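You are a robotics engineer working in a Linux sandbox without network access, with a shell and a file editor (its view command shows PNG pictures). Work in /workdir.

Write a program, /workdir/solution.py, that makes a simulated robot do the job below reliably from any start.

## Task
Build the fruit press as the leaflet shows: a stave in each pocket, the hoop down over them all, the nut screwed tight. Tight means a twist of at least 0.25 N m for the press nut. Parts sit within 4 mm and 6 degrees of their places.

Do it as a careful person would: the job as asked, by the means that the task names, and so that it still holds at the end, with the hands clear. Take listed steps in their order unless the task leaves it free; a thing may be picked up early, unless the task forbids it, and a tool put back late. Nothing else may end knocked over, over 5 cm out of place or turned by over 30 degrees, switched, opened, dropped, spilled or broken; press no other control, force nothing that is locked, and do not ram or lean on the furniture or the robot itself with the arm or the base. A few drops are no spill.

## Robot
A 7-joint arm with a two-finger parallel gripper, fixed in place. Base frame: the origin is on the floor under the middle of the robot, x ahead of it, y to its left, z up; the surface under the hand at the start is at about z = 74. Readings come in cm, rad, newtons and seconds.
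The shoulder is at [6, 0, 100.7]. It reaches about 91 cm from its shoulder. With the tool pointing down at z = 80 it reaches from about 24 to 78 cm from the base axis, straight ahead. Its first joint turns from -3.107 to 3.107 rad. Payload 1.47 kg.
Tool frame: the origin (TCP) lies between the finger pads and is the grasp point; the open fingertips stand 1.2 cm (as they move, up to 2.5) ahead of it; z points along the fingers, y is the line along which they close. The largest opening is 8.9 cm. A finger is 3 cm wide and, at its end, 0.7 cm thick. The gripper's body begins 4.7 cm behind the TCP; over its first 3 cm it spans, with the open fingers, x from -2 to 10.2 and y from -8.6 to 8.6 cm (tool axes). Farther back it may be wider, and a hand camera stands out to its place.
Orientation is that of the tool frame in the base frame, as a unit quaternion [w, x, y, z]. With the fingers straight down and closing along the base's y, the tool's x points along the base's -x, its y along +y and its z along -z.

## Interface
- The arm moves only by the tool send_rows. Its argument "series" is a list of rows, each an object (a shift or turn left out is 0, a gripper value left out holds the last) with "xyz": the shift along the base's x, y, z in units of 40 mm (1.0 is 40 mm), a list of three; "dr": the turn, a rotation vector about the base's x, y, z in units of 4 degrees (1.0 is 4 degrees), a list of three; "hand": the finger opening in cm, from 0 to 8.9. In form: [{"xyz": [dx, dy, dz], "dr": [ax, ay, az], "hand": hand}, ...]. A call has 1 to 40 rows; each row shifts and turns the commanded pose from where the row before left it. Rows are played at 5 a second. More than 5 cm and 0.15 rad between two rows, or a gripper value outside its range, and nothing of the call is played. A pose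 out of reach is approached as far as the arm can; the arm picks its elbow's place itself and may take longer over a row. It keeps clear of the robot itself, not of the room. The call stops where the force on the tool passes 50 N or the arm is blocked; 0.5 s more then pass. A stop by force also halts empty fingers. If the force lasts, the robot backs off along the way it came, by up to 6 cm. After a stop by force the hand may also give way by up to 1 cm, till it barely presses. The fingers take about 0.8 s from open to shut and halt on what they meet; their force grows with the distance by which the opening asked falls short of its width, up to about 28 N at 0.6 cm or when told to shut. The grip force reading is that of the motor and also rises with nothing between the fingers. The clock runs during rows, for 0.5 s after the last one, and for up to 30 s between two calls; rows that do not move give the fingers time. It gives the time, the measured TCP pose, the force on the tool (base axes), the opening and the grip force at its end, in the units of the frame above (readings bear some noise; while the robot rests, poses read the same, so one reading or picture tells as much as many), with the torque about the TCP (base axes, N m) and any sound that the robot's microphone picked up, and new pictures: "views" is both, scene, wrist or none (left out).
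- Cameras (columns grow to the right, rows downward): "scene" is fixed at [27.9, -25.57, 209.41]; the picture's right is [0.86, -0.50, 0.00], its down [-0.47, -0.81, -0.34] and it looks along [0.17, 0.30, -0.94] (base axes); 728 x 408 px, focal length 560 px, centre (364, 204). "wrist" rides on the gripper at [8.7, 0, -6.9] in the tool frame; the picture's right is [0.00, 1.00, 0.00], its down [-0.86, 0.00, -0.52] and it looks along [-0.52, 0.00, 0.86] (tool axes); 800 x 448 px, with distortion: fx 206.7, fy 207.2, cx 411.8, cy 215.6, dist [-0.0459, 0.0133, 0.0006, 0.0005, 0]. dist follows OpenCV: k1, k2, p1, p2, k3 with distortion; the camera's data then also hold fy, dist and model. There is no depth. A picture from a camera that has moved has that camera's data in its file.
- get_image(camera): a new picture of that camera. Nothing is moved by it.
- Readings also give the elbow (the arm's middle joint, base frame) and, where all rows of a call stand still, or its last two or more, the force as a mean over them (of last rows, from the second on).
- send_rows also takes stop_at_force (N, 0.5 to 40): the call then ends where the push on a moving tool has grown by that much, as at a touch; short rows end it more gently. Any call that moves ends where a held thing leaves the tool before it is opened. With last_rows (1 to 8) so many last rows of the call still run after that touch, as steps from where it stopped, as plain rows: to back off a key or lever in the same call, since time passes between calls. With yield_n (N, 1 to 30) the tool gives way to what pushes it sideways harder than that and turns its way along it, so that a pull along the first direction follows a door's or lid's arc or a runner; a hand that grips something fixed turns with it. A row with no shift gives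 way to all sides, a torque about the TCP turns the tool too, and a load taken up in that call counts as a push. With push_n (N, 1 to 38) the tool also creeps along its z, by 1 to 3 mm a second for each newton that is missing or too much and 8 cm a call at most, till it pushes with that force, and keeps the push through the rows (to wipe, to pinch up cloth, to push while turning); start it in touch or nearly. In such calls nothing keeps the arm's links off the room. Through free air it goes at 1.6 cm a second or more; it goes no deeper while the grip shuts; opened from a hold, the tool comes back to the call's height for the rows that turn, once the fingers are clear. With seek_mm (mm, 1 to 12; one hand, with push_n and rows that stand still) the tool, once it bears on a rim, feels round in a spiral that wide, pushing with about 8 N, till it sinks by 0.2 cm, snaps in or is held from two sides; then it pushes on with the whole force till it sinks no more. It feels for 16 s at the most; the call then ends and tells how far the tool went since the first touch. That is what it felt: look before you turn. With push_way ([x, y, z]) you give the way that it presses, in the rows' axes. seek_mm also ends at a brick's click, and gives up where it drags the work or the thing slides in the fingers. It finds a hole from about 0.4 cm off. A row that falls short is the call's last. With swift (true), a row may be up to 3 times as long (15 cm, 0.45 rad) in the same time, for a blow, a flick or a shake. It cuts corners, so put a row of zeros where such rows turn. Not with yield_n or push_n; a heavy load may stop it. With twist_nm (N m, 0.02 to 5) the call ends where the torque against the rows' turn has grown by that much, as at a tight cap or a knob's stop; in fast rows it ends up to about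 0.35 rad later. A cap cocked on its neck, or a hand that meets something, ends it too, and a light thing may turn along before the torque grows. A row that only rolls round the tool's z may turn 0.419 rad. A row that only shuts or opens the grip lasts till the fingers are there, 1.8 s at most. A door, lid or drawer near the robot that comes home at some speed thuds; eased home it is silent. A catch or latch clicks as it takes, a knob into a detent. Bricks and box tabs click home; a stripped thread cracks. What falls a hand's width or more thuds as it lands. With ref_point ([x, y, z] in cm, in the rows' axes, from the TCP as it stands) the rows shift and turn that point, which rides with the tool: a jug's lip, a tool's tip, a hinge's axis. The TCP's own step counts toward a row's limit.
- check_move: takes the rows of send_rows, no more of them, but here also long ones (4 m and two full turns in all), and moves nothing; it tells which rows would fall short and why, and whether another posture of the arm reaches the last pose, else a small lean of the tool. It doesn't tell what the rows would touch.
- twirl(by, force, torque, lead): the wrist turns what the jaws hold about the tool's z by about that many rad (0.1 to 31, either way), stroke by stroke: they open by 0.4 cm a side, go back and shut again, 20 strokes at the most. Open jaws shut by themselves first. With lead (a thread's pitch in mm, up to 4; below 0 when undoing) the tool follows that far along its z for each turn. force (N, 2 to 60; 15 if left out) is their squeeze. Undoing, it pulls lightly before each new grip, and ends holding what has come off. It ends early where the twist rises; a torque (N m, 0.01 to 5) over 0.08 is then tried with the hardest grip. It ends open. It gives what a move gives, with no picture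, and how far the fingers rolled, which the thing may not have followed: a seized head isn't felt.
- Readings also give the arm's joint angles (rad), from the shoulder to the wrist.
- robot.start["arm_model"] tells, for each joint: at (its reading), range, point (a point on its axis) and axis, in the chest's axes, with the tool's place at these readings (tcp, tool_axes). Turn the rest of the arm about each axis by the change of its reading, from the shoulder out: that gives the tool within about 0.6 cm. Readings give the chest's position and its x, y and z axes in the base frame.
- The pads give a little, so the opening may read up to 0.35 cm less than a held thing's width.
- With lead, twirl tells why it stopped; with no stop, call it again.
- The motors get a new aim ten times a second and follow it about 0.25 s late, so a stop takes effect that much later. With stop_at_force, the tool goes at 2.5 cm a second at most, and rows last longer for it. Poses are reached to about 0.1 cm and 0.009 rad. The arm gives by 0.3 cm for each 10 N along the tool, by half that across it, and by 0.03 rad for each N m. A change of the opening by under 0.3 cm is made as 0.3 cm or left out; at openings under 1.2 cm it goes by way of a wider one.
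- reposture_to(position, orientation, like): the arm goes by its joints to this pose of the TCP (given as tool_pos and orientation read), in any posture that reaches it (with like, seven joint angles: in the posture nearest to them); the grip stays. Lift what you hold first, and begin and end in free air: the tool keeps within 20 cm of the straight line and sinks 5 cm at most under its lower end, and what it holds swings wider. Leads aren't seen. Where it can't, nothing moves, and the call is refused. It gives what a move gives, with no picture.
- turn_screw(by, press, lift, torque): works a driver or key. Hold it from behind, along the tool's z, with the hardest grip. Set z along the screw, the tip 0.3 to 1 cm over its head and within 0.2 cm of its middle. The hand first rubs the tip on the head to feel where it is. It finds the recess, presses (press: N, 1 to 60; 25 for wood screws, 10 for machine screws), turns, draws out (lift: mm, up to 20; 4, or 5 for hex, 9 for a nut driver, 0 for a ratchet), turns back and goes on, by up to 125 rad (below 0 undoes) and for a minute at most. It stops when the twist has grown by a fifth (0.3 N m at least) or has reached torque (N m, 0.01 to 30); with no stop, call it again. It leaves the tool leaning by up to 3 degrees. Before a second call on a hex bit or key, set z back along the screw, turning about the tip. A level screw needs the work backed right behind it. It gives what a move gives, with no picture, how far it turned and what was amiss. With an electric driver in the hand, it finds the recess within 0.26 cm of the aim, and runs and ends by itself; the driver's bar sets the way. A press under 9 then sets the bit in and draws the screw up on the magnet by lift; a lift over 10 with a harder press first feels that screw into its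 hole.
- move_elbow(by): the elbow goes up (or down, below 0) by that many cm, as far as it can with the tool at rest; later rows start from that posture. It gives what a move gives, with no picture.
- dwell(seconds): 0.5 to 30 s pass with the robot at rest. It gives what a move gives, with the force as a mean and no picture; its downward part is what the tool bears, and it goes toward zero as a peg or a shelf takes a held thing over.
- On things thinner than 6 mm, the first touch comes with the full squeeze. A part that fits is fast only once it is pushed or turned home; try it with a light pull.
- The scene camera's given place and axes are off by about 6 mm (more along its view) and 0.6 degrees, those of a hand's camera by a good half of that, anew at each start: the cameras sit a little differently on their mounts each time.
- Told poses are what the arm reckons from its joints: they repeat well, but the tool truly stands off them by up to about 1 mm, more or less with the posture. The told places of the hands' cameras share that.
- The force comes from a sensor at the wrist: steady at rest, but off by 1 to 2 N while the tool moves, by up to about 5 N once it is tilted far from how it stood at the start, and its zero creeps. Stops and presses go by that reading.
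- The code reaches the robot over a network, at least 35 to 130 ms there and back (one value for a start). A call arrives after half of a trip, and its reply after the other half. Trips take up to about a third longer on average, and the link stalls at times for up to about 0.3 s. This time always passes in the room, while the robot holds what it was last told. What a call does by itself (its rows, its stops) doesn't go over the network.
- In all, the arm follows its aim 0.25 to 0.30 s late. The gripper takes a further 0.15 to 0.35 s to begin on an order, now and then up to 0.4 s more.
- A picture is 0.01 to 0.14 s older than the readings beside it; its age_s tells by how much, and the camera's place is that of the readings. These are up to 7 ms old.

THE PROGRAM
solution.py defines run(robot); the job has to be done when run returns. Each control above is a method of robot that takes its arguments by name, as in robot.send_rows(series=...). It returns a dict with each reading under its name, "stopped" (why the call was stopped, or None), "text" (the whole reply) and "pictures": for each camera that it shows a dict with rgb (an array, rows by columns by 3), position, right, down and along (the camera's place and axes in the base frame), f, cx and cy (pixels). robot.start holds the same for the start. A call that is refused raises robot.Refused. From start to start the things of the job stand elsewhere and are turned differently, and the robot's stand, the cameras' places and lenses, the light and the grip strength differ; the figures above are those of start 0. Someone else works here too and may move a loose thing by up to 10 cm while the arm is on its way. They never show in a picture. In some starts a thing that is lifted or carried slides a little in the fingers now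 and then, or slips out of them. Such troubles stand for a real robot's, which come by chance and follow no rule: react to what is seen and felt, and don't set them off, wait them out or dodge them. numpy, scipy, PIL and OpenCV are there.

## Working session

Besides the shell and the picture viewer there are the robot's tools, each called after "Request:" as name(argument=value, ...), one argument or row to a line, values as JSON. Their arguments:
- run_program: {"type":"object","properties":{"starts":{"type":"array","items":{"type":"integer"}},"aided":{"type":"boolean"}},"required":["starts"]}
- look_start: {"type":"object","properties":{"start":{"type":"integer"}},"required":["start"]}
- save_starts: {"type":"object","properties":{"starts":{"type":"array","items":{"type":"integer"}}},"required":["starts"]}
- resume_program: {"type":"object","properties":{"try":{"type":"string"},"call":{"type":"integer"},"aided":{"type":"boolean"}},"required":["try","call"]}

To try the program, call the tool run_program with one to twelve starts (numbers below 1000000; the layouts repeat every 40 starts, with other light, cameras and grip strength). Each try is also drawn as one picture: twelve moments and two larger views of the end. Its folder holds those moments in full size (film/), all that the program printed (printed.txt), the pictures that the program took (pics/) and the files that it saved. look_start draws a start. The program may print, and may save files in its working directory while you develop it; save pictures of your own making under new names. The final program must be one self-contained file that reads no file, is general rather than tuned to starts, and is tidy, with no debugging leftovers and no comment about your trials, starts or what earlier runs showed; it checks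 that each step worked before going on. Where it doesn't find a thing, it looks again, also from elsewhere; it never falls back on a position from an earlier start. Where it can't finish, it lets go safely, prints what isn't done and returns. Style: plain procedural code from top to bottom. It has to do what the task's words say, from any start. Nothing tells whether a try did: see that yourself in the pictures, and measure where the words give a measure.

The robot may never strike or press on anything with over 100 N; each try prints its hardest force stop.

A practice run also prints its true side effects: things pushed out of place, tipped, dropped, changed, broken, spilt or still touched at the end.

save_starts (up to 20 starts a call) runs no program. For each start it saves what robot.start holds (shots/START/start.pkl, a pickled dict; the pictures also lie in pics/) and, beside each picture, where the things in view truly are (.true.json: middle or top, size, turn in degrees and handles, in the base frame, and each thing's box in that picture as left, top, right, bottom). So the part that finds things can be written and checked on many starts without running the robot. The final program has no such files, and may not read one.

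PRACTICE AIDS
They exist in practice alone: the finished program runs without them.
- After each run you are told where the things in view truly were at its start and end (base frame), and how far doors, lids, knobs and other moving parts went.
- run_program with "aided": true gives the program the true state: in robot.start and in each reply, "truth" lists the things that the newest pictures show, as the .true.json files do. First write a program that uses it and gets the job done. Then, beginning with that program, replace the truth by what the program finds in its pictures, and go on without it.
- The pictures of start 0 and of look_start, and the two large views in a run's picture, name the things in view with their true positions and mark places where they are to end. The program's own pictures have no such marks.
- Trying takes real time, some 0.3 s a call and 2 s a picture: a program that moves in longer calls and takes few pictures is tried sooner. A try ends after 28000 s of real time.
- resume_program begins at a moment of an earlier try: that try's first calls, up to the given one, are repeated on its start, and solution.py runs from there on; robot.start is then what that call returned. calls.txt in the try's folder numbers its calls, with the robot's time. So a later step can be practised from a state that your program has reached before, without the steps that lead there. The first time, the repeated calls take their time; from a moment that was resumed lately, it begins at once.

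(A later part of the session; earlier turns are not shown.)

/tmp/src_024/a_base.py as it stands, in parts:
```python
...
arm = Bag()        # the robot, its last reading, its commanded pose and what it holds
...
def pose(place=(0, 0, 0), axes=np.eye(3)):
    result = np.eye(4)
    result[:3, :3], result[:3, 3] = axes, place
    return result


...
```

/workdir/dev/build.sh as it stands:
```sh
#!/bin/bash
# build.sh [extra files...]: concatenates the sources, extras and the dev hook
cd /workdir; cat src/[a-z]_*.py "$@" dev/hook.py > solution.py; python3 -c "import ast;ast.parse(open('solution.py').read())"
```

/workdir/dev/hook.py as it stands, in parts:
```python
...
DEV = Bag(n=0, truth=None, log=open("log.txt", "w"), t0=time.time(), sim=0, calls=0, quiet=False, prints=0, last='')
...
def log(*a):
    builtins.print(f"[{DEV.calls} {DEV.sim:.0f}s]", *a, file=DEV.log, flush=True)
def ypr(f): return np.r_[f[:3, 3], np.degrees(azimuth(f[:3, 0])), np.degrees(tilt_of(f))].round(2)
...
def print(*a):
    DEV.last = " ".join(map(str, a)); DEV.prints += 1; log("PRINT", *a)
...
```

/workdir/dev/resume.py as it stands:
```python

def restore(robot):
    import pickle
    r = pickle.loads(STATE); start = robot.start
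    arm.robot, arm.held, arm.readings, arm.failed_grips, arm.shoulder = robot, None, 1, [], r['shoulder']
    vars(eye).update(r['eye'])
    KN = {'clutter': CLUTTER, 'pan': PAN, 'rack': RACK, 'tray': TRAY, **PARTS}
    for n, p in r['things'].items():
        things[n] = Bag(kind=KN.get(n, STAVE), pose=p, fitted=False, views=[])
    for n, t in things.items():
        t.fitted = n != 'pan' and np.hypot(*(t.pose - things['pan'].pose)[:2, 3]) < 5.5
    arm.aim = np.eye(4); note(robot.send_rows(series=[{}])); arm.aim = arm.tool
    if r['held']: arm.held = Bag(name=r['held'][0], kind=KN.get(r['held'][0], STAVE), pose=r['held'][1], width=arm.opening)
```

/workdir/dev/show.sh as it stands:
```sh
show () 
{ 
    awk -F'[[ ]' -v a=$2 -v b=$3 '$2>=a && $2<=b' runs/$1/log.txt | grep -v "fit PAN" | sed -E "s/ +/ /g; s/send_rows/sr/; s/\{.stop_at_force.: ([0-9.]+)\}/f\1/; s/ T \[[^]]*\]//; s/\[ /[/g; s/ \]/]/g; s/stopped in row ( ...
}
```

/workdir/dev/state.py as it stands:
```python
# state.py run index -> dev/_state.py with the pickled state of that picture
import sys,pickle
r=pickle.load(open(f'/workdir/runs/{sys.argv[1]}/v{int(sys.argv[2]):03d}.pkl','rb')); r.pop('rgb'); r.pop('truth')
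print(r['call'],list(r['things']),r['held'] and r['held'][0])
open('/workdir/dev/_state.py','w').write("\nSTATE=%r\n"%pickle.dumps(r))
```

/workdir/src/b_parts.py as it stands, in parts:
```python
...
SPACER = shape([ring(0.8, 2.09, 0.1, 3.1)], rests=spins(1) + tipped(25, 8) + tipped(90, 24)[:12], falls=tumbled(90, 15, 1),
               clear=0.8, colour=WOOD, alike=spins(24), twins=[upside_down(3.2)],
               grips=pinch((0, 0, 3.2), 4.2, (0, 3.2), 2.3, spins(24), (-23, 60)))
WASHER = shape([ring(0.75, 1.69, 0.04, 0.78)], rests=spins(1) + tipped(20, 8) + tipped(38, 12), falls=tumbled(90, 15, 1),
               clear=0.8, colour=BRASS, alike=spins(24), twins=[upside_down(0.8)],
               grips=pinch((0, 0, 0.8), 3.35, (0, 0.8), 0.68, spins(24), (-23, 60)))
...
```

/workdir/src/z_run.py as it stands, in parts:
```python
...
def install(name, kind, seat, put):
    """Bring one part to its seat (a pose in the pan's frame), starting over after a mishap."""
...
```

```bash
cd /workdir && grep -E "PRINT|STEP (drag|install|hover|put_aside|set_down|insert)|LOCATE|PLAN|HELD" runs/025_start19/log.txt | cut -c1-170
```

```text
[1 527s] STEP install stave 5
[6 535s] LOCATE stave 5 4 [  72.81   34.86   74.5  -124.62   90.  ] 1.24 0s truth off 0.08 tilt 90 next [0.0]
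[6 535s] STEP drag stave 5
[17 561s] LOCATE stave 5 4 [  73.73   29.98   74.5  -127.61   90.  ] 1.23 0s truth off 0.15 tilt 90 next [0.0]
[17 561s] STEP drag stave 5
[29 588s] LOCATE stave 5 4 [ 71.35  25.89  74.5  129.65  90.  ] 1.23 0s truth off 0.15 tilt 90 next [0.0]
[29 588s] PLAN stave 5 [ 65.12  30.25  74.5  -50.35  90.  ] w 2.6 pitch 90 goal [59.65 10.96 74.5  99.38 90.  ] False
[37 603s] STEP set_down 
[48 632s] LOCATE stave 5 4 [ 59.62  11.03  75.45 -50.22  96.71] 1.22 2s truth off 0.09 tilt 98 next [0.28, 0.17]
[48 632s] PLAN stave 5 [ 56.5   17.9   74.56 -50.22  83.29] w 7.6 pitch -68 goal [  53.4    23.28   74.5  -133.     90.  ] False
[56 649s] STEP set_down 
[65 668s] LOCATE stave 5 4 [ 53.34  23.34  74.5  -12.82  90.  ] 1.13 0s truth off 0.09 tilt 90 next [0.0]
[65 668s] PLAN stave 5 [ 53.34  23.34  74.5  -12.82  90.  ] w 2.6 pitch -38 goal [ 44.6   23.14  73.99 120.     0.  ] False
[73 684s] STEP set_down 
[86 712s] LOCATE stave 5 4 [ 44.58  22.97  73.95 122.34   0.62] 1.06 2s truth off 0.11 tilt 180 next [0.16, 0.0]
[86 712s] PLAN stave 5 [ 44.58  22.97  73.95 -57.66   0.62] w 1.0 pitch 0 goal [62.53 35.01 77.4  -5.41  0.  ] True
[97 730s] STEP hover 
[99 736s]     fit HELD_STAVE 1 [64.91 34.78 79.77 -5.19  0.08] -> [64.92 34.85 79.92 -5.2   1.43] 0.7
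[101 739s] STEP insert 
[109 754s] STEP install stave 0
[114 764s] LOCATE stave 0 4 [  28.15   33.39   75.02 -134.68    7.27] 1.05 16s truth off 0.50 tilt 0 next [0.41, 0.37]
[114 764s] PLAN stave 0 [28.15 33.39 75.02 45.32  7.27] w 1.0 pitch 0 goal [61.82 38.18 77.4  30.65  0.  ] True
[122 794s] STEP hover 
[124 801s]     fit HELD_STAVE 1 [62.72 38.64 85.57 30.67  0.03] -> [62.66 38.71 85.59 30.67  0.63] 0.38
[124 801s]     fit HELD_STAVE 1 [62.72 38.64 85.57 30.67  0.03] -> [62.65 38.7  85.59 30.67  0.65] 0.37
[124 801s]     fit HELD_STAVE 1 [62.72 38.64 85.97 30.67  0.03] -> [62.56 38.85 85.97 30.67  1.24] 0.47
[124 801s]     fit HELD_STAVE 1 [62.71 38.64 85.17 30.67  0.03] -> [62.73 38.61 85.33 30.66  1.42] 0.4
[124 801s]     fit HELD_STAVE 1 [62.71 38.64 84.77 30.67  0.03] -> [62.87 38.38 84.8  30.67  0.75] 0.26
[124 801s]     fit HELD_STAVE 1 [62.71 38.64 84.37 30.67  0.03] -> [62.95 38.22 84.42 30.67  1.34] 0.27
[124 801s]     fit HELD_STAVE 1 [62.92 38.29 85.57 30.67  0.03] -> [62.68 38.72 85.59 30.66  2.55] 0.51
[124 801s]     fit HELD_STAVE 1 [62.92 38.29 85.97 30.67  0.03] -> [62.9  38.31 86.04 30.66  0.58] 0.34
[124 801s]     fit HELD_STAVE 1 [62.92 38.3  85.17 30.67  0.03] -> [62.77 38.55 85.2  30.66  1.83] 0.41
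[124 801s]     fit HELD_STAVE 1 [62.92 38.3  84.77 30.67  0.03] -> [62.82 38.46 84.97 30.66  2.58] 0.43
[124 801s]     fit HELD_STAVE 1 [62.92 38.3  84.37 30.67  0.03] -> [62.96 38.2  84.37 30.67  0.29] 0.28
[124 801s]     fit HELD_STAVE 1 [62.51 38.98 85.57 30.67  0.03] -> [62.63 38.75 85.7  30.67  0.25] 0.37
[124 801s]     fit HELD_STAVE 1 [62.51 38.98 85.97 30.67  0.03] -> [62.59 38.85 85.96 30.67  0.55] 0.36
[124 801s]     fit HELD_STAVE 1 [62.51 38.98 85.17 30.67  0.03] -> [62.77 38.55 85.21 30.67  1.24] 0.24
[124 801s]     fit HELD_STAVE 1 [62.51 38.99 84.77 30.67  0.03] -> [62.58 39.02 84.75 30.65  0.49] -0.04
[124 801s]     fit HELD_STAVE 1 [62.51 38.99 84.37 30.67  0.03] -> [62.64 38.9  84.39 30.66  0.48] -0.01
[124 801s]     fit HELD_STAVE 1 [63.13 37.94 85.61 30.67  7.13] -> [63.19 37.83 85.73 30.66  6.68] 0.34
[124 801s]     fit HELD_STAVE 1 [63.13 37.94 86.01 30.67  7.13] -> [63.17 37.87 86.1  30.67  6.78] 0.45
[124 801s]     fit HELD_STAVE 1 [63.13 37.94 85.21 30.67  7.13] -> [62.85 38.41 85.08 30.67  5.59] 0.24
[124 801s]     fit HELD_STAVE 1 [63.13 37.94 84.81 30.67  7.13] -> [62.93 38.26 84.71 30.67  6.13] 0.27
[124 801s]     fit HELD_STAVE 1 [63.13 37.95 84.41 30.67  7.13] -> [63.01 38.11 84.37 30.67  6.31] 0.3
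[124 801s]     fit HELD_STAVE 1 [63.33 37.6  85.61 30.67  7.13] -> [63.36 37.58 85.72 30.67  6.62] 0.49
[124 801s]     fit HELD_STAVE 1 [63.33 37.6  86.01 30.67  7.13] -> [63.27 37.72 85.97 30.67  7.13] 0.47
[124 801s]     fit HELD_STAVE 1 [63.33 37.6  85.21 30.67  7.13] -> [63.39 37.52 85.35 30.66  6.59] 0.37
[124 801s]     fit HELD_STAVE 1 [63.33 37.6  84.81 30.67  7.13] -> [63.27 37.67 84.8  30.66  6.78] 0.22
[124 801s]     fit HELD_STAVE 1 [63.33 37.6  84.41 30.67  7.13] -> [63.02 38.08 84.29 30.67  5.41] 0.29
[124 801s]     fit HELD_STAVE 1 [62.92 38.29 85.61 30.67  7.13] -> [62.77 38.6  85.51 30.67  6.36] 0.23
[124 801s]     fit HELD_STAVE 1 [62.93 38.28 86.01 30.67  7.13] -> [62.94 38.2  86.13 30.67  6.29] 0.3
[124 801s]     fit HELD_STAVE 1 [62.92 38.29 85.21 30.67  7.13] -> [62.85 38.44 85.14 30.67  6.74] 0.26
[124 801s]     fit HELD_STAVE 1 [62.92 38.29 84.81 30.67  7.13] -> [62.91 38.3  84.81 30.67  6.72] 0.28
[124 801s]     fit HELD_STAVE 1 [62.92 38.29 84.41 30.67  7.13] -> [63.01 38.15 84.43 30.67  7.52] 0.32
[124 801s]     fit HELD_STAVE 1 [62.3  39.33 85.63 30.67  7.19] -> [62.41 39.18 85.57 30.67  6.35] 0.26
[124 801s]     fit HELD_STAVE 1 [62.3  39.33 86.03 30.67  7.19] -> [62.59 38.83 85.72 30.68  2.76] 0.46
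[124 801s]     fit HELD_STAVE 1 [62.3  39.34 85.23 30.67  7.19] -> [62.38 39.31 85.26 30.65  7.36] 0.12
[124 801s]     fit HELD_STAVE 1 [62.3  39.34 84.83 30.67  7.19] -> [62.43 39.24 84.84 30.66  6.91] -0.04
[124 801s]     fit HELD_STAVE 1 [62.3  39.34 84.43 30.67  7.19] -> [62.32 39.51 84.41 30.64  7.63] -0.1
[124 801s]     fit HELD_STAVE 1 [62.51 38.99 85.63 30.67  7.19] -> [62.69 38.68 85.36 30.68  3.98] 0.51
[124 801s]     fit HELD_STAVE 1 [62.51 38.99 86.03 30.67  7.19] -> [62.53 38.95 85.96 30.67  6.74] 0.38
[124 801s]     fit HELD_STAVE 1 [62.51 38.99 85.23 30.67  7.19] -> [62.74 38.59 85.13 30.68  4.82] 0.52
[124 801s]     fit HELD_STAVE 1 [62.5  38.99 84.83 30.67  7.19] -> [62.82 38.44 84.74 30.67  4.22] 0.41
[124 801s]     fit HELD_STAVE 1 [62.5  38.99 84.43 30.67  7.19] -> [62.57 38.97 84.66 30.65  8.65] 0.19
[124 801s]     fit HELD_STAVE 1 [62.1  39.68 85.63 30.67  7.19] -> [62.23 39.51 85.62 30.67  6.62] 0.08
[124 801s]     fit HELD_STAVE 1 [62.1  39.68 86.03 30.67  7.19] -> [62.15 39.64 86.01 30.66  6.96] 0.17
[124 801s]     fit HELD_STAVE 1 [62.1  39.68 85.23 30.67  7.19] -> [62.1  39.86 85.19 30.63  7.61] -0.2
[124 801s]     fit HELD_STAVE 1 [62.1  39.68 84.83 30.67  7.19] -> [62.2  39.78 84.82 30.63  7.34] -0.12
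[124 801s]     fit HELD_STAVE 1 [62.1  39.68 84.43 30.67  7.19] -> [62.27 39.67 84.42 30.63  6.94] -0.12
[124 801s]     fit HELD_STAVE 1 [63.54 37.25 85.75 30.67 14.29] -> [63.51 37.35 85.73 30.67 14.  ] 0.19
[124 801s]     fit HELD_STAVE 1 [63.54 37.25 86.15 30.67 14.29] -> [63.53 37.31 86.26 30.67 13.31] 0.39
[124 801s]     fit HELD_STAVE 1 [63.54 37.26 85.35 30.67 14.29] -> [63.49 37.34 85.31 30.66 14.27] 0.21
[124 801s]     fit HELD_STAVE 1 [63.53 37.26 84.95 30.67 14.29] -> [63.49 37.32 84.94 30.66 14.03] 0.25
[124 801s]     fit HELD_STAVE 1 [63.53 37.26 84.55 30.67 14.29] -> [63.36 37.46 84.51 30.66 13.64] 0.27
[124 801s]     fit HELD_STAVE 1 [63.74 36.91 85.75 30.67 14.29] -> [63.71 36.99 85.86 30.66 13.16] 0.42
[124 801s]     fit HELD_STAVE 1 [63.74 36.91 86.15 30.67 14.29] -> [63.67 37.04 86.24 30.67 13.21] 0.48
[124 801s]     fit HELD_STAVE 1 [63.74 36.91 85.35 30.67 14.29] -> [63.64 37.14 85.3  30.67 13.8 ] 0.21
[124 801s]     fit HELD_STAVE 1 [63.74 36.91 84.95 30.67 14.29] -> [63.66 37.1  84.9  30.66 13.99] 0.22
[124 801s]     fit HELD_STAVE 1 [63.74 36.91 84.55 30.67 14.29] -> [63.69 37.03 84.53 30.66 14.  ] 0.26
[124 801s]     fit HELD_STAVE 1 [63.33 37.6  85.75 30.67 14.29] -> [63.19 37.77 85.73 30.67 13.92] 0.22
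[124 801s]     fit HELD_STAVE 1 [63.33 37.6  86.15 30.67 14.29] -> [63.33 37.62 86.13 30.66 14.18] 0.17
[124 801s]     fit HELD_STAVE 1 [63.33 37.6  85.35 30.67 14.29] -> [63.21 37.73 85.33 30.67 13.84] 0.26
[124 801s]     fit HELD_STAVE 1 [63.33 37.6  84.95 30.67 14.29] -> [63.25 37.66 84.96 30.67 13.81] 0.26
[124 801s]     fit HELD_STAVE 1 [63.33 37.6  84.55 30.67 14.29] -> [63.09 38.11 84.43 30.65 12.68] 0.35
[124 801s]     fit HELD_STAVE 1 [61.9  40.02 85.79 30.67 14.36] -> [61.89 40.13 85.65 30.65 13.87] 0.06
[124 801s]     fit HELD_STAVE 1 [61.9  40.02 86.19 30.67 14.36] -> [61.88 39.88 86.14 30.7  13.63] 0.03
[124 801s]     fit HELD_STAVE 1 [61.9  40.02 85.39 30.67 14.36] -> [61.92 40.04 85.45 30.66 14.77] 0.06
[124 801s]     fit HELD_STAVE 1 [61.9  40.02 84.99 30.67 14.36] -> [62.04 39.94 85.04 30.64 14.37] 0.02
[124 801s]     fit HELD_STAVE 1 [61.89 40.02 84.59 30.67 14.36] -> [61.98 40.08 84.58 30.64 14.4 ] -0.12
[124 801s]     fit HELD_STAVE 1 [62.1  39.67 85.79 30.67 14.36] -> [62.17 39.61 85.75 30.66 14.07] 0.12
[124 801s]     fit HELD_STAVE 1 [62.1  39.67 86.19 30.67 14.36] -> [62.2  39.47 86.11 30.67 13.38] 0.17
[124 801s]     fit HELD_STAVE 1 [62.1  39.67 85.39 30.67 14.36] -> [62.06 39.77 85.26 30.66 13.93] 0.12
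[124 801s]     fit HELD_STAVE 1 [62.1  39.68 84.99 30.67 14.36] -> [62.13 39.72 85.05 30.65 14.91] 0.17
[124 801s]     fit HELD_STAVE 1 [62.1  39.68 84.59 30.67 14.36] -> [62.12 39.81 84.73 30.64 15.54] 0.05
[124 801s]     fit HELD_STAVE 1 [61.69 40.36 85.8  30.67 14.36] -> [61.66 40.41 85.87 30.66 14.98] 0.01
[124 801s]     fit HELD_STAVE 1 [61.69 40.36 86.2  30.67 14.36] -> [61.79 40.26 85.97 30.66 12.68] 0.02
[124 801s]     fit HELD_STAVE 1 [61.69 40.36 85.4  30.67 14.36] -> [61.79 40.42 85.5  30.63 15.14] -0.01
[124 801s]     fit HELD_STAVE 1 [61.69 40.36 85.   30.67 14.36] -> [61.72 40.63 84.98 30.61 15.04] -0.02
[124 801s]     fit HELD_STAVE 1 [61.69 40.37 84.6  30.67 14.36] -> [61.79 40.49 84.53 30.62 14.21] -0.04
[124 801s]     fit HELD_STAVE 1 [63.93 36.59 85.99 30.67 21.45] -> [63.77 36.89 85.92 30.67 20.65] 0.22
[124 801s]     fit HELD_STAVE 1 [63.93 36.59 86.39 30.67 21.45] -> [63.73 36.94 86.3  30.67 20.66] 0.23
[124 801s]     fit HELD_STAVE 1 [63.93 36.59 85.59 30.67 21.45] -> [63.81 36.85 85.54 30.67 20.55] 0.25
[124 801s]     fit HELD_STAVE 1 [63.93 36.59 85.19 30.67 21.45] -> [63.85 36.82 85.14 30.67 20.77] 0.28
[124 801s]     fit HELD_STAVE 1 [63.93 36.59 84.79 30.67 21.45] -> [63.84 36.81 84.73 30.66 20.91] 0.24
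[124 801s]     fit HELD_STAVE 1 [64.14 36.24 85.98 30.67 21.45] -> [63.88 36.68 85.86 30.67 20.43] 0.25
[124 801s]     fit HELD_STAVE 1 [64.14 36.24 86.38 30.67 21.45] -> [64.09 36.37 86.43 30.67 20.35] 0.35
[124 801s]     fit HELD_STAVE 1 [64.13 36.24 85.58 30.67 21.45] -> [63.91 36.65 85.48 30.67 20.44] 0.24
[124 801s]     fit HELD_STAVE 1 [64.13 36.25 85.18 30.67 21.45] -> [63.96 36.59 85.11 30.67 20.29] 0.27
[124 801s]     fit HELD_STAVE 1 [64.13 36.25 84.78 30.67 21.45] -> [63.99 36.57 84.71 30.67 20.5 ] 0.3
[124 801s]     fit HELD_STAVE 1 [63.73 36.93 85.99 30.67 21.45] -> [63.68 37.09 85.93 30.67 21.25] 0.26
[124 801s]     fit HELD_STAVE 1 [63.73 36.93 86.39 30.67 21.45] -> [63.65 37.11 86.35 30.67 21.  ] 0.2
[124 801s]     fit HELD_STAVE 1 [63.73 36.93 85.59 30.67 21.45] -> [63.73 37.01 85.58 30.67 21.11] 0.27
[124 801s]     fit HELD_STAVE 1 [63.73 36.93 85.19 30.67 21.45] -> [63.52 37.22 85.12 30.67 20.62] 0.27
[124 801s]     fit HELD_STAVE 1 [63.72 36.94 84.79 30.67 21.45] -> [63.55 37.15 84.74 30.67 20.69] 0.3
[124 801s]     fit HELD_STAVE 1 [61.51 40.68 86.06 30.67 21.52] -> [61.3  40.96 86.23 30.67 23.08] -0.05
[124 801s]     fit HELD_STAVE 1 [61.51 40.68 86.46 30.67 21.52] -> [61.47 40.61 86.48 30.71 21.47] -0.03
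[124 801s]     fit HELD_STAVE 1 [61.5  40.68 85.66 30.67 21.52] -> [61.47 40.88 85.61 30.63 21.76] 0.13
[124 801s]     fit HELD_STAVE 1 [61.5  40.68 85.26 30.67 21.52] -> [61.57 40.86 85.44 30.6  22.79] 0.24
[124 801s]     fit HELD_STAVE 1 [61.5  40.68 84.86 30.67 21.52] -> [61.63 40.72 85.01 30.62 22.35] 0.16
[124 801s]     fit HELD_STAVE 1 [61.71 40.33 86.05 30.67 21.52] -> [61.68 40.35 86.14 30.67 22.02] -0.01
[124 801s]     fit HELD_STAVE 1 [61.71 40.33 86.45 30.67 21.52] -> [61.57 40.45 86.51 30.69 22.16] 0.01
[124 801s]     fit HELD_STAVE 1 [61.71 40.34 85.65 30.67 21.52] -> [61.79 40.22 85.66 30.66 21.23] -0.01
[124 801s]     fit HELD_STAVE 1 [61.71 40.34 85.25 30.67 21.52] -> [61.78 40.37 85.11 30.64 20.9 ] 0.14
[124 801s]     fit HELD_STAVE 1 [61.71 40.34 84.85 30.67 21.52] -> [61.54 40.73 85.19 30.64 24.18] 0.09
[124 801s]     fit HELD_STAVE 1 [61.3  41.02 86.06 30.67 21.52] -> [61.46 40.93 85.83 30.63 20.13] 0.15
[124 801s]     fit HELD_STAVE 1 [61.3  41.02 86.46 30.67 21.52] -> [61.25 41.1  86.51 30.67 21.91] -0.05
[124 801s]     fit HELD_STAVE 1 [61.3  41.02 85.66 30.67 21.52] -> [61.51 40.91 85.67 30.61 21.27] 0.2
[124 801s]     fit HELD_STAVE 1 [61.3  41.03 85.26 30.67 21.52] -> [61.58 40.79 85.27 30.63 20.96] 0.11
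[124 801s]     fit HELD_STAVE 1 [61.3  41.03 84.86 30.67 21.52] -> [61.4  41.07 84.83 30.62 21.44] -0.16
[124 801s]     fit HELD_STAVE 1 [64.31 35.95 86.32 30.67 28.62] -> [64.05 36.42 86.16 30.67 27.06] 0.25
[124 801s]     fit HELD_STAVE 1 [64.31 35.95 86.72 30.67 28.62] -> [63.98 36.53 86.51 30.67 26.99] 0.23
[124 801s]     fit HELD_STAVE 1 [64.31 35.95 85.92 30.67 28.62] -> [64.04 36.44 85.74 30.67 27.09] 0.3
[124 801s]     fit HELD_STAVE 1 [64.31 35.95 85.52 30.67 28.62] -> [64.04 36.48 85.33 30.67 27.05] 0.26
[124 801s]     fit HELD_STAVE 1 [64.31 35.95 85.12 30.67 28.62] -> [64.12 36.39 84.97 30.67 27.35] 0.19
[124 801s]     fit HELD_STAVE 1 [64.51 35.61 86.32 30.67 28.62] -> [64.18 36.22 86.08 30.67 27.05] 0.24
[124 801s]     fit HELD_STAVE 1 [64.51 35.6  86.72 30.67 28.62] -> [64.53 35.58 86.81 30.67 27.29] 0.34
[124 801s]     fit HELD_STAVE 1 [64.51 35.61 85.92 30.67 28.62] -> [64.22 36.15 85.72 30.67 26.98] 0.26
[124 801s]     fit HELD_STAVE 1 [64.51 35.61 85.52 30.67 28.62] -> [64.2  36.17 85.3  30.67 26.87] 0.31
[124 801s]     fit HELD_STAVE 1 [64.51 35.61 85.12 30.67 28.62] -> [64.17 36.25 84.88 30.67 26.72] 0.28
[124 801s]     fit HELD_STAVE 1 [64.11 36.29 86.32 30.67 28.62] -> [63.91 36.65 86.21 30.67 26.88] 0.25
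[124 801s]     fit HELD_STAVE 1 [64.11 36.29 86.72 30.67 28.62] -> [63.89 36.68 86.59 30.67 27.21] 0.23
[124 801s]     fit HELD_STAVE 1 [64.1  36.3  85.92 30.67 28.62] -> [63.92 36.68 85.79 30.67 27.44] 0.26
[124 801s]     fit HELD_STAVE 1 [64.1  36.3  85.52 30.67 28.62] -> [64.   36.57 85.43 30.67 27.7 ] 0.2
[124 801s]     fit HELD_STAVE 1 [64.1  36.3  85.12 30.67 28.62] -> [64.09 36.46 85.07 30.67 28.25] 0.08
[124 801s]     fit HELD_STAVE 1 [61.13 41.31 86.41 30.67 28.68] -> [61.19 41.15 86.33 30.69 27.98] -0.04
[124 801s]     fit HELD_STAVE 1 [61.13 41.3  86.81 30.67 28.68] -> [61.09 41.29 86.85 30.7  28.91] -0.03
[124 801s]     fit HELD_STAVE 1 [61.13 41.31 86.01 30.67 28.68] -> [61.28 41.07 85.99 30.67 28.03] -0.02
[124 801s]     fit HELD_STAVE 1 [61.13 41.31 85.61 30.67 28.68] -> [61.17 41.36 85.55 30.64 28.56] 0.09
[124 801s]     fit HELD_STAVE 1 [61.13 41.31 85.21 30.67 28.68] -> [61.21 41.51 85.28 30.58 29.34] 0.09
[124 801s]     fit HELD_STAVE 1 [61.34 40.96 86.41 30.67 28.68] -> [61.15 41.16 86.44 30.69 29.29] -0.0
[124 801s]     fit HELD_STAVE 1 [61.34 40.96 86.81 30.67 28.68] -> [61.3  40.93 86.93 30.7  29.17] 0.18
< truncated lines 152-666 >
...D_STAVE 1 [  54.69   44.4    83.87 -113.18   64.33] -> [  54.66   44.41   83.88 -113.18   64.31] 0.07
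[173 926s]     fit HELD_STAVE 1 [  54.68   44.4    83.07 -113.18   64.33] -> [  54.67   44.41   83.08 -113.18   64.33] -0.1
[173 926s]     fit HELD_STAVE 1 [  54.68   44.4    82.67 -113.18   64.33] -> [  54.52   44.47   82.75 -113.18   64.36] -0.15
[173 926s]     fit HELD_STAVE 1 [  54.68   44.4    82.27 -113.18   64.33] -> [  54.69   44.4    82.27 -113.18   64.32] -0.21
[173 926s]     fit HELD_STAVE 1 [  54.32   44.56   83.48 -113.18   64.33] -> [  54.35   44.55   83.46 -113.18   64.33] 0.07
[173 926s]     fit HELD_STAVE 1 [  54.32   44.56   83.88 -113.18   64.33] -> [  54.42   44.52   83.83 -113.18   64.37] -0.13
[173 926s]     fit HELD_STAVE 1 [  54.32   44.56   83.08 -113.18   64.33] -> [  54.18   44.62   83.14 -113.18   64.34] 0.07
[173 926s]     fit HELD_STAVE 1 [  54.31   44.56   82.68 -113.18   64.33] -> [  54.36   44.54   82.65 -113.18   64.31] -0.08
[173 926s]     fit HELD_STAVE 1 [  54.31   44.56   82.28 -113.18   64.33] -> [  54.19   44.61   82.34 -113.18   64.41] -0.09
[173 926s]     fit HELD_STAVE 1 [  55.05   44.25   83.47 -113.18   64.33] -> [  54.97   44.28   83.51 -113.18   64.29] -0.13
[173 926s]     fit HELD_STAVE 1 [  55.05   44.25   83.87 -113.18   64.33] -> [  55.12   44.22   83.85 -113.18   64.38] -0.15
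[173 926s]     fit HELD_STAVE 1 [  55.05   44.25   83.07 -113.18   64.33] -> [  55.02   44.26   83.09 -113.18   64.32] -0.23
[173 926s]     fit HELD_STAVE 1 [  55.05   44.24   82.67 -113.18   64.33] -> [  55.04   44.25   82.68 -113.18   64.33] -0.22
[173 926s]     fit HELD_STAVE 1 [  55.05   44.24   82.27 -113.18   64.33] -> [  55.22   44.17   82.2  -113.18   64.26] -0.17
[173 926s]     fit HELD_STAVE 1 [  65.49   39.78   83.49 -113.18   64.59] -> [  65.6    39.69   83.54 -113.24   64.65] 0.42
[173 926s]     fit HELD_STAVE 1 [  65.49   39.78   83.89 -113.18   64.59] -> [  65.59   39.73   83.97 -113.19   64.69] 0.12
[173 926s]     fit HELD_STAVE 1 [  65.49   39.77   83.09 -113.18   64.59] -> [  65.52   39.7    83.48 -113.27   64.93] 0.41
[173 926s]     fit HELD_STAVE 1 [  65.49   39.77   82.69 -113.18   64.59] -> [  65.47   39.79   82.81 -113.18   64.68] 0.2
[173 926s]     fit HELD_STAVE 1 [  65.49   39.77   82.29 -113.18   64.59] -> [  65.41   39.8    82.18 -113.18   64.36] 0.17
[173 926s]     fit HELD_STAVE 1 [  65.12   39.93   83.5  -113.18   64.59] -> [  65.13   39.92   83.15 -113.19   64.42] 0.35
[173 926s]     fit HELD_STAVE 1 [  65.12   39.93   83.9  -113.18   64.59] -> [  65.22   39.9    84.06 -113.18   64.76] 0.14
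[173 926s]     fit HELD_STAVE 1 [  65.12   39.93   83.1  -113.18   64.59] -> [  65.08   39.94   83.11 -113.19   64.62] 0.35
[173 926s]     fit HELD_STAVE 1 [  65.12   39.93   82.7  -113.18   64.59] -> [  65.04   39.95   83.06 -113.2    64.72] 0.36
[173 926s]     fit HELD_STAVE 1 [  65.12   39.93   82.3  -113.18   64.59] -> [  65.2    39.87   82.28 -113.21   64.61] 0.19
[173 926s]     fit HELD_STAVE 1 [  65.86   39.62   83.49 -113.18   64.59] -> [  66.03   39.55   83.9  -113.18   65.26] 0.39
[173 926s]     fit HELD_STAVE 1 [  65.86   39.62   83.89 -113.18   64.59] -> [  65.83   39.64   83.71 -113.16   64.36] 0.38
[173 926s]     fit HELD_STAVE 1 [  65.86   39.62   83.09 -113.18   64.59] -> [  65.9    39.58   83.22 -113.21   64.82] 0.17
[173 926s]     fit HELD_STAVE 1 [  65.86   39.62   82.69 -113.18   64.59] -> [  65.79   39.62   82.56 -113.22   64.28] 0.21
[173 926s]     fit HELD_STAVE 1 [  65.86   39.62   82.29 -113.18   64.59] -> [  65.77   39.62   82.44 -113.21   64.72] 0.23
[173 926s]     fit HELD_STAVE 1 [  54.4    44.53   84.23 -113.18   71.49] -> [  54.24   44.6    84.31 -113.18   71.46] -0.03
[173 926s]     fit HELD_STAVE 1 [  54.4    44.53   84.63 -113.18   71.49] -> [  54.35   44.55   84.65 -113.18   71.47] 0.07
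[173 926s]     fit HELD_STAVE 1 [  54.4    44.52   83.83 -113.18   71.49] -> [  54.37   44.54   83.84 -113.18   71.49] -0.1
[173 926s]     fit HELD_STAVE 1 [  54.4    44.52   83.43 -113.18   71.49] -> [  54.39   44.53   83.43 -113.18   71.49] -0.21
[173 926s]     fit HELD_STAVE 1 [  54.4    44.52   83.03 -113.18   71.49] -> [  54.42   44.51   83.02 -113.18   71.48] -0.2
[173 926s]     fit HELD_STAVE 1 [  54.04   44.68   84.23 -113.18   71.49] -> [  54.03   44.68   84.23 -113.18   71.49] 0.07
[173 926s]     fit HELD_STAVE 1 [  54.04   44.68   84.63 -113.18   71.49] -> [  54.1    44.65   84.6  -113.18   71.51] -0.12
[173 926s]     fit HELD_STAVE 1 [  54.04   44.68   83.83 -113.18   71.49] -> [  53.87   44.75   83.91 -113.18   71.54] 0.06
[173 926s]     fit HELD_STAVE 1 [  54.03   44.68   83.43 -113.18   71.49] -> [  54.06   44.67   83.42 -113.18   71.47] -0.07
[173 926s]     fit HELD_STAVE 1 [  54.03   44.68   83.03 -113.18   71.49] -> [  53.88   44.75   83.11 -113.18   71.61] -0.08
[173 926s]     fit HELD_STAVE 1 [  54.77   44.37   84.23 -113.18   71.49] -> [  54.68   44.41   84.27 -113.18   71.46] -0.13
[173 926s]     fit HELD_STAVE 1 [  54.77   44.37   84.63 -113.18   71.49] -> [  54.83   44.34   84.6  -113.18   71.52] -0.14
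[173 926s]     fit HELD_STAVE 1 [  54.77   44.37   83.83 -113.18   71.49] -> [  54.72   44.39   83.85 -113.18   71.49] -0.23
[173 926s]     fit HELD_STAVE 1 [  54.77   44.37   83.43 -113.18   71.49] -> [  54.76   44.37   83.43 -113.18   71.49] -0.21
[173 926s]     fit HELD_STAVE 1 [  54.77   44.37   83.03 -113.18   71.49] -> [  54.93   44.3    82.96 -113.18   71.4 ] -0.17
[173 926s]     fit HELD_STAVE 1 [  65.77   39.66   84.25 -113.18   71.75] -> [  65.88   39.61   84.21 -113.18   71.87] 0.35
[173 926s]     fit HELD_STAVE 1 [  65.77   39.66   84.65 -113.18   71.75] -> [  65.74   39.65   84.72 -113.23   71.84] 0.12
[173 926s]     fit HELD_STAVE 1 [  65.77   39.66   83.85 -113.18   71.75] -> [  65.86   39.6    84.18 -113.21   71.85] 0.35
[173 926s]     fit HELD_STAVE 1 [  65.77   39.66   83.45 -113.18   71.75] -> [  65.77   39.62   83.5  -113.25   71.7 ] 0.19
[173 926s]     fit HELD_STAVE 1 [  65.77   39.66   83.05 -113.18   71.75] -> [  65.75   39.68   83.11 -113.16   71.76] 0.19
[173 926s]     fit HELD_STAVE 1 [  65.4    39.82   84.25 -113.18   71.75] -> [  65.49   39.78   84.35 -113.17   71.84] 0.14
[173 926s]     fit HELD_STAVE 1 [  65.4    39.82   84.65 -113.18   71.75] -> [  65.38   39.83   84.72 -113.18   71.73] 0.23
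[173 926s]     fit HELD_STAVE 1 [  65.4    39.81   83.85 -113.18   71.75] -> [  65.39   39.82   83.81 -113.19   71.92] 0.36
[173 926s]     fit HELD_STAVE 1 [  65.4    39.81   83.45 -113.18   71.75] -> [  65.34   39.82   83.74 -113.21   71.64] 0.35
[173 926s]     fit HELD_STAVE 1 [  65.4    39.81   83.05 -113.18   71.75] -> [  65.39   39.77   83.1  -113.22   71.72] 0.17
[173 926s]     fit HELD_STAVE 1 [  66.14   39.5    84.25 -113.18   71.75] -> [  66.28   39.44   84.53 -113.17   71.95] 0.38
[173 926s]     fit HELD_STAVE 1 [  66.14   39.5    84.65 -113.18   71.75] -> [  66.09   39.52   84.37 -113.19   71.71] 0.36
[173 926s]     fit HELD_STAVE 1 [  66.14   39.5    83.85 -113.18   71.75] -> [  66.18   39.49   83.9  -113.17   71.91] 0.17
[173 926s]     fit HELD_STAVE 1 [  66.14   39.5    83.45 -113.18   71.75] -> [  66.11   39.49   83.51 -113.21   71.85] 0.16
[173 926s]     fit HELD_STAVE 1 [  66.14   39.5    83.05 -113.18   71.75] -> [  66.04   39.5    83.14 -113.24   71.78] 0.19
[173 926s]     fit HELD_STAVE 1 [  54.21   44.61   85.02 -113.18   78.65] -> [  54.04   44.68   85.1  -113.18   78.65] -0.03
[173 926s]     fit HELD_STAVE 1 [  54.21   44.61   85.42 -113.18   78.65] -> [  54.18   44.62   85.43 -113.18   78.64] 0.07
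[173 926s]     fit HELD_STAVE 1 [  54.21   44.61   84.62 -113.18   78.65] -> [  54.17   44.63   84.64 -113.18   78.66] -0.09
[173 926s]     fit HELD_STAVE 1 [  54.21   44.61   84.22 -113.18   78.65] -> [  54.19   44.62   84.22 -113.18   78.66] -0.2
[173 926s]     fit HELD_STAVE 1 [  54.21   44.61   83.82 -113.18   78.65] -> [  54.23   44.6    83.81 -113.18   78.64] -0.19
[173 926s]     fit HELD_STAVE 1 [  53.84   44.77   85.02 -113.18   78.65] -> [  53.83   44.77   85.02 -113.18   78.65] 0.08
[173 926s]     fit HELD_STAVE 1 [  53.85   44.77   85.42 -113.18   78.65] -> [  53.9    44.74   85.39 -113.18   78.65] -0.12
[173 926s]     fit HELD_STAVE 1 [  53.84   44.77   84.62 -113.18   78.65] -> [  53.65   44.85   84.72 -113.18   78.74] 0.08
[173 926s]     fit HELD_STAVE 1 [  53.84   44.77   84.22 -113.18   78.65] -> [  53.87   44.75   84.2  -113.18   78.63] -0.06
[173 926s]     fit HELD_STAVE 1 [  53.84   44.76   83.82 -113.18   78.65] -> [  53.69   44.83   83.9  -113.18   78.8 ] -0.07
[173 926s]     fit HELD_STAVE 1 [  54.58   44.45   85.01 -113.18   78.65] -> [  54.47   44.5    85.06 -113.18   78.64] -0.12
[173 926s]     fit HELD_STAVE 1 [  54.58   44.45   85.41 -113.18   78.65] -> [  54.64   44.43   85.39 -113.18   78.68] -0.13
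[173 926s]     fit HELD_STAVE 1 [  54.58   44.45   84.61 -113.18   78.65] -> [  54.53   44.47   84.63 -113.18   78.66] -0.22
[173 926s]     fit HELD_STAVE 1 [  54.58   44.45   84.21 -113.18   78.65] -> [  54.57   44.46   84.22 -113.18   78.66] -0.21
[173 926s]     fit HELD_STAVE 1 [  54.58   44.45   83.81 -113.18   78.65] -> [  54.74   44.38   83.74 -113.18   78.54] -0.17
[173 926s]     fit HELD_STAVE 1 [  65.96   39.58   85.04 -113.18   78.91] -> [  65.96   39.57   84.88 -113.23   79.27] 0.38
[173 926s]     fit HELD_STAVE 1 [  65.96   39.58   85.44 -113.18   78.91] -> [  65.93   39.58   85.37 -113.21   78.89] 0.14
[173 926s]     fit HELD_STAVE 1 [  65.96   39.58   84.64 -113.18   78.91] -> [  66.01   39.55   84.84 -113.21   78.56] 0.37
[173 926s]     fit HELD_STAVE 1 [  65.96   39.58   84.24 -113.18   78.91] -> [  66.05   39.54   84.33 -113.18   79.06] 0.2
[173 926s]     fit HELD_STAVE 1 [  65.96   39.58   83.84 -113.18   78.91] -> [  65.97   39.51   83.88 -113.28   78.75] 0.18
[173 926s]     fit HELD_STAVE 1 [  65.59   39.74   85.04 -113.18   78.91] -> [  65.62   39.72   85.07 -113.19   78.85] 0.23
[173 926s]     fit HELD_STAVE 1 [  65.59   39.74   85.44 -113.18   78.91] -> [  65.65   39.69   85.49 -113.23   78.67] 0.15
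[173 926s]     fit HELD_STAVE 1 [  65.59   39.73   84.64 -113.18   78.91] -> [  65.56   39.75   84.55 -113.17   79.32] 0.4
[173 926s]     fit HELD_STAVE 1 [  65.59   39.73   84.24 -113.18   78.91] -> [  65.66   39.71   84.54 -113.18   78.54] 0.39
[173 926s]     fit HELD_STAVE 1 [  65.59   39.73   83.84 -113.18   78.91] -> [  65.56   39.72   83.89 -113.22   78.98] 0.14
[173 926s]     fit HELD_STAVE 1 [  66.33   39.42   85.04 -113.18   78.91] -> [  66.29   39.44   85.11 -113.2    78.87] 0.35
[173 926s]     fit HELD_STAVE 1 [  66.33   39.42   85.44 -113.18   78.91] -> [  66.32   39.43   85.16 -113.2    79.04] 0.35
[173 926s]     fit HELD_STAVE 1 [  66.33   39.42   84.64 -113.18   78.91] -> [  66.35   39.41   84.62 -113.19   79.03] 0.18
[173 926s]     fit HELD_STAVE 1 [  66.33   39.42   84.24 -113.18   78.91] -> [  66.4    39.4    84.32 -113.16   79.07] 0.17
[173 926s]     fit HELD_STAVE 1 [  66.33   39.42   83.84 -113.18   78.91] -> [  66.33   39.4    83.94 -113.21   78.97] 0.21
[173 926s]     fit HELD_STAVE 1 [  54.11   44.65   85.82 -113.18   85.81] -> [  53.91   44.74   85.92 -113.18   85.85] 0.03
[173 926s]     fit HELD_STAVE 1 [  54.11   44.65   86.22 -113.18   85.81] -> [  54.07   44.68   86.24 -113.18   85.81] 0.07
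[173 926s]     fit HELD_STAVE 1 [  54.11   44.65   85.42 -113.18   85.81] -> [  54.08   44.67   85.44 -113.18   85.83] -0.08
[173 926s]     fit HELD_STAVE 1 [  54.11   44.65   85.02 -113.18   85.81] -> [  53.99   44.71   85.09 -113.18   85.9 ] -0.18
[173 926s]     fit HELD_STAVE 1 [  54.11   44.65   84.62 -113.18   85.81] -> [  54.11   44.65   84.62 -113.18   85.81] -0.19
[173 926s]     fit HELD_STAVE 1 [  53.74   44.81   85.82 -113.18   85.81] -> [  53.75   44.81   85.82 -113.18   85.81] 0.08
[173 926s]     fit HELD_STAVE 1 [  53.75   44.81   86.22 -113.18   85.81] -> [  53.8    44.79   86.19 -113.18   85.81] -0.12
[173 926s]     fit HELD_STAVE 1 [  53.74   44.81   85.42 -113.18   85.81] -> [  53.56   44.89   85.53 -113.18   85.93] 0.08
[173 926s]     fit HELD_STAVE 1 [  53.74   44.81   85.02 -113.18   85.81] -> [  53.78   44.79   85.   -113.18   85.78] -0.06
[173 926s]     fit HELD_STAVE 1 [  53.74   44.81   84.62 -113.18   85.81] -> [  53.61   44.87   84.7  -113.18   85.96] -0.06
[173 926s]     fit HELD_STAVE 1 [  54.48   44.5    85.82 -113.18   85.81] -> [  54.39   44.54   85.86 -113.18   85.82] -0.11
[173 926s]     fit HELD_STAVE 1 [  54.48   44.5    86.22 -113.18   85.81] -> [  54.56   44.46   86.19 -113.18   85.83] -0.12
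[173 926s]     fit HELD_STAVE 1 [  54.48   44.5    85.42 -113.18   85.81] -> [  54.45   44.51   85.44 -113.18   85.82] -0.22
[173 926s]     fit HELD_STAVE 1 [  54.48   44.5    85.02 -113.18   85.81] -> [  54.47   44.5    85.02 -113.18   85.82] -0.2
[173 926s]     fit HELD_STAVE 1 [  54.48   44.49   84.62 -113.18   85.81] -> [  54.5    44.49   84.61 -113.18   85.8 ] -0.18
[173 926s]     fit HELD_STAVE 1 [  66.06   39.54   85.84 -113.18   86.07] -> [  66.01   39.55   85.7  -113.22   86.98] 0.4
[173 926s]     fit HELD_STAVE 1 [  66.06   39.54   86.24 -113.18   86.07] -> [  66.08   39.52   86.27 -113.21   85.7 ] 0.16
[173 926s]     fit HELD_STAVE 1 [  66.06   39.54   85.44 -113.18   86.07] -> [  66.09   39.52   85.57 -113.2    85.44] 0.34
[173 926s]     fit HELD_STAVE 1 [  66.06   39.54   85.04 -113.18   86.07] -> [  66.04   39.54   85.06 -113.2    86.45] 0.15
[173 926s]     fit HELD_STAVE 1 [  66.06   39.54   84.64 -113.18   86.07] -> [  66.04   39.54   84.68 -113.19   86.24] 0.16
[173 926s]     fit HELD_STAVE 1 [  65.69   39.7    85.84 -113.18   86.07] -> [  65.7    39.69   85.8  -113.21   85.67] 0.11
[173 926s]     fit HELD_STAVE 1 [  65.69   39.7    86.24 -113.18   86.07] -> [  65.63   39.69   86.33 -113.26   85.47] 0.14
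[173 926s]     fit HELD_STAVE 1 [  65.69   39.69   85.44 -113.18   86.07] -> [  65.63   39.71   85.36 -113.21   86.86] 0.37
[173 926s]     fit HELD_STAVE 1 [  65.69   39.69   85.04 -113.18   86.07] -> [  65.71   39.68   85.26 -113.21   85.4 ] 0.39
[173 926s]     fit HELD_STAVE 1 [  65.69   39.69   84.64 -113.18   86.07] -> [  65.7    39.7    84.7  -113.15   86.21] 0.23
[173 926s]     fit HELD_STAVE 1 [  66.43   39.38   85.84 -113.18   86.07] -> [  66.45   39.35   85.92 -113.23   85.72] 0.34
[173 926s]     fit HELD_STAVE 1 [  66.43   39.38   86.24 -113.18   86.07] -> [  66.39   39.36   85.93 -113.25   86.32] 0.33
[173 926s]     fit HELD_STAVE 1 [  66.43   39.38   85.44 -113.18   86.07] -> [  66.46   39.36   85.39 -113.18   86.09] 0.15
[173 926s]     fit HELD_STAVE 1 [  66.43   39.38   85.04 -113.18   86.07] -> [  66.42   39.38   85.07 -113.19   86.39] 0.19
[173 926s]     fit HELD_STAVE 1 [  66.43   39.38   84.64 -113.18   86.07] -> [  66.43   39.38   84.73 -113.18   86.22] 0.21
[175 935s]     fit HELD_STAVE 1 [  46.61   28.09   79.84 -113.18    0.19] -> [  46.56   28.09   79.82 -113.19    0.31] 0.79
[179 944s] STEP insert 
[190 963s] PRINT ok
```

```bash
cd /workdir && cat >> dev/hook.py <<'E'
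_hang = hang
def hang(v):
    DEV.quiet = True
    try: p, s = _hang(v)
    finally: DEV.quiet = False
    log("    HANG", arm.held.name, ypr(v.tool @ arm.held.pose), "->", ypr(v.tool @ p), round(float(s), 2)); return p, s
E
grep -E "PRINT|STEP (drag|install|hover|put_aside|set_down|insert|lower)" runs/025_start19/log.txt | tail -12| cut -c1-100; . dev/show.sh; show 025_start19 125 135 | grep -v HELD; grep -n "pic " runs/024_start16/log.txt | awk -F'[[ ]' '$2>=868 && $2<=884'
```

```text
[101 739s] STEP insert 
[103 744s] STEP lower 
[109 754s] STEP install stave 0
[122 794s] STEP hover 
[130 824s] STEP insert 
[132 828s] STEP lower 
[138 838s] STEP install stave 4
[151 875s] PRINT stave 4: the fingers missed it
[171 918s] STEP hover 
[179 944s] STEP insert 
[184 953s] STEP lower 
[190 963s] PRINT ok
[125 811s] sr 29 [46.77, 28.01, 87.97] F [-1.4, 0.4, -1.2] w 1.01 J [0.7 0.2 -0.1 2.1 0. 0.9 -1.5] 
[126 811s] pic 21
[127 817s] sr 26 [62.71, 38.55, 93.75] F [-1.3, 0.4, -0.8] w 1.01 J [0.7 0.9 -0.2 0.8 0.1 1.5 -1.6] 
[128 818s] sr 3 [62.71, 38.55, 93.75] F [-1.4, 0.4, -0.8] w 1.01 J [0.7 0.9 -0.2 0.8 0.1 1.5 -1.6] 
[129 820s] sr 3 f8 [61.87, 38.08, 93.7] F [-1.0, 0.3, -0.9] w 1.01 J [0.7 0.8 -0.2 0.9 0.1 1.4 -1.6] 
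[130 824s] sr 16 f6 [61.84, 38.1, 87.86] F [-1.0, 0.1, -1.0] w 1.01 J [0.7 0.8 -0.2 1.1 0.1 1.2 -1.6] 
[130 824s] STEP insert 
[131 825s] sr 5 [61.84, 38.1, 87.67] F [-1.2, 0.1, -0.7] w 1.01 J [0.7 0.8 -0.2 1.1 0.1 1.2 -1.6] 
[132 828s] sr 11 f10 [61.91, 38.06, 86.54] F [-0.4, -1.4, -0.9] w 1.01 J [0.7 0.8 -0.2 1.1 0.1 1.2 -1.6] 
[132 828s] STEP lower 
[133 830s] sr 5 f10 [61.92, 38.05, 85.67] F [0.1, -1.6, -0.3] w 1.01 J [0.7 0.9 -0.2 1.1 0.1 1.2 -1.6] 
[133 830s] STEP let_go 
[134 831s] sr 1 [61.88, 38.14, 85.67] F [-1.0, 0.0, -0.8] w 1.6 J [0.7 0.9 -0.2 1.1 0.1 1.2 -1.6] 
[135 833s] sr 6 [61.84, 38.1, 89.42] F [-1.2, 0.4, -0.9] w 1.6 J [0.7 0.8 -0.2 1. 0.1 1.3 -1.6] 
[135 833s] STEP touch stave 0
1354:[878 1914s] pic 142
1359:[880 1918s] pic 143
1361:[882 1921s] pic 144
```

```bash
cd /workdir && . dev/show.sh; show 025_start19 138 171 | grep -v HELD | grep -v " sr " | head -50; show 025_start19 146 151 | grep " sr "; python3 dev/state.py 024_start16 142 && cat > /tmp/r1.py <<'E'

def run(robot):
    restore(robot)
    install("spacer", SPACER, pose((0, 0, 9.0)), put_on_spindle)
    install("washer", WASHER, pose((0, 0, 12.2)), put_on_spindle)
    print("ok")
E
dev/build.sh dev/_state.py dev/resume.py /tmp/r1.py
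```

```text
[138 838s] STEP install stave 4
[138 838s] STEP inspect stave 4
[141 846s] pic 22
[143 849s] pic 23
[143 849s] LOCATE stave 4 4 [22.55 36.1 75.11 64.18 19.38] 1.06 13s truth off 1.00 tilt 0 next [0.94, 0.73]
[143 849s] PLAN stave 4 [22.55 36.1 75.11 -115.82 19.38] w 2.6 pitch 15 goal [43.31 22.36 73.99 -150. 0.] False
[143 849s] STEP grasp stave 4
[146 866s] pic 24
[146 866s] fit STAVE 3 [22.55 36.1 75.11 -115.82 19.38] -> [22.61 36.2 75.22 -123.4 18.24] 0.65
[151 875s] PRINT stave 4: the fingers missed it
[156 883s] pic 25
[158 886s] pic 26
[158 886s] fit BARE_RACK 2 [27.46 41.96 74. 44.13 0.02] -> [27.16 42.22 74. 43.87 0.] 0.25
[158 886s] fit BARE_RACK 2 [26.23 41.44 74. 44.13 0.02] -> [26.27 41.54 74. 43.35 0.01] 0.57
[158 886s] fit BARE_RACK 2 [26.23 41.79 74. 41.26 0.02] -> [26.22 41.6 74. 43.11 0.03] 0.56
[158 886s] fit BARE_RACK 2 [26.23 41.44 74. 46.99 0.02] -> [26.17 41.55 74. 44.28 0.04] 0.56
[158 886s] fit BARE_RACK 2 [21.68 45.99 74. 46.99 0.02] -> [21.57 45.96 74. 46.89 0.01] 0.26
[158 886s] fit BARE_RACK 2 [26.23 42.14 74. 38.4 0.02] -> [26.29 42.04 74. 40.52 0.03] 0.38
[158 886s] fit BARE_RACK 2 [21.68 45.99 74. 44.13 0.02] -> [21.89 46.11 74. 43.97 0.01] 0.24
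[158 886s] fit BARE_RACK 2 [26.58 41.44 74. 49.86 0.02] -> [26.37 41.46 74. 47.58 0.01] 0.37
[158 886s] fit BARE_RACK 2 [21.68 45.99 74. 49.86 0.02] -> [21.7 45.98 74. 49.79 0.02] 0.21
[158 886s] STEP inspect stave 4
[160 891s] pic 27
[162 896s] pic 28
[162 896s] LOCATE stave 4 4 [26.37 41.56 74.99 44.45 0.01] 1.04 3s truth off 0.09 tilt 0 next [0.76, 0.66]
[162 896s] PLAN stave 4 [26.37 41.56 74.99 44.45 0.01] w 1.0 pitch 0 goal [59.41 40.27 77.4 -113.32 0.] True
[162 896s] STEP grasp stave 4
[165 908s] pic 29
[165 908s] fit STAVE 1 [26.37 41.56 74.99 44.45 0.01] -> [26.33 41.5 74.99 44.46 0.01] 0.58
[171 918s] STEP hover 
[147 868s] sr 4 [22.74, 36.78, 86.26] F [-1.1, 0.3, -0.8] w 4.2 J [1.3 -0. -0.2 2.4 -0. 0.8 0.2] 
[148 871s] sr 11 f6 [22.77, 36.57, 83.31] F [-1.0, 0.5, -0.8] w 4.2 J [1.3 0. -0.2 2.4 -0. 0.7 0.2] 
[149 872s] sr 3 [22.76, 36.56, 83.32] F [-1.1, 0.5, -0.8] w 4.2 J [1.3 0. -0.2 2.4 -0. 0.7 0.2] 
[150 873s] sr 3 [22.65, 36.6, 83.32] F [-1.3, 0.4, -0.8] w 4.2 J [1.3 0. -0.2 2.4 -0. 0.7 0.2] 
[151 875s] sr 1 [22.65, 36.6, 83.32] F [-1.4, 0.2, -0.6] w 0.0 J [1.3 0. -0.2 2.4 -0. 0.7 0.2] 
878 ['pan', 'rack', 'clutter', 'tray', 'nut', 'washer', 'strainer', 'plate', 'stave 2', 'stave 1', 'stave 9', 'stave 5', 'stave 0', 'stave 4', 'stave 3', 'stave 8', 'stave 7', 'stave 6', 'hoop'] None
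```

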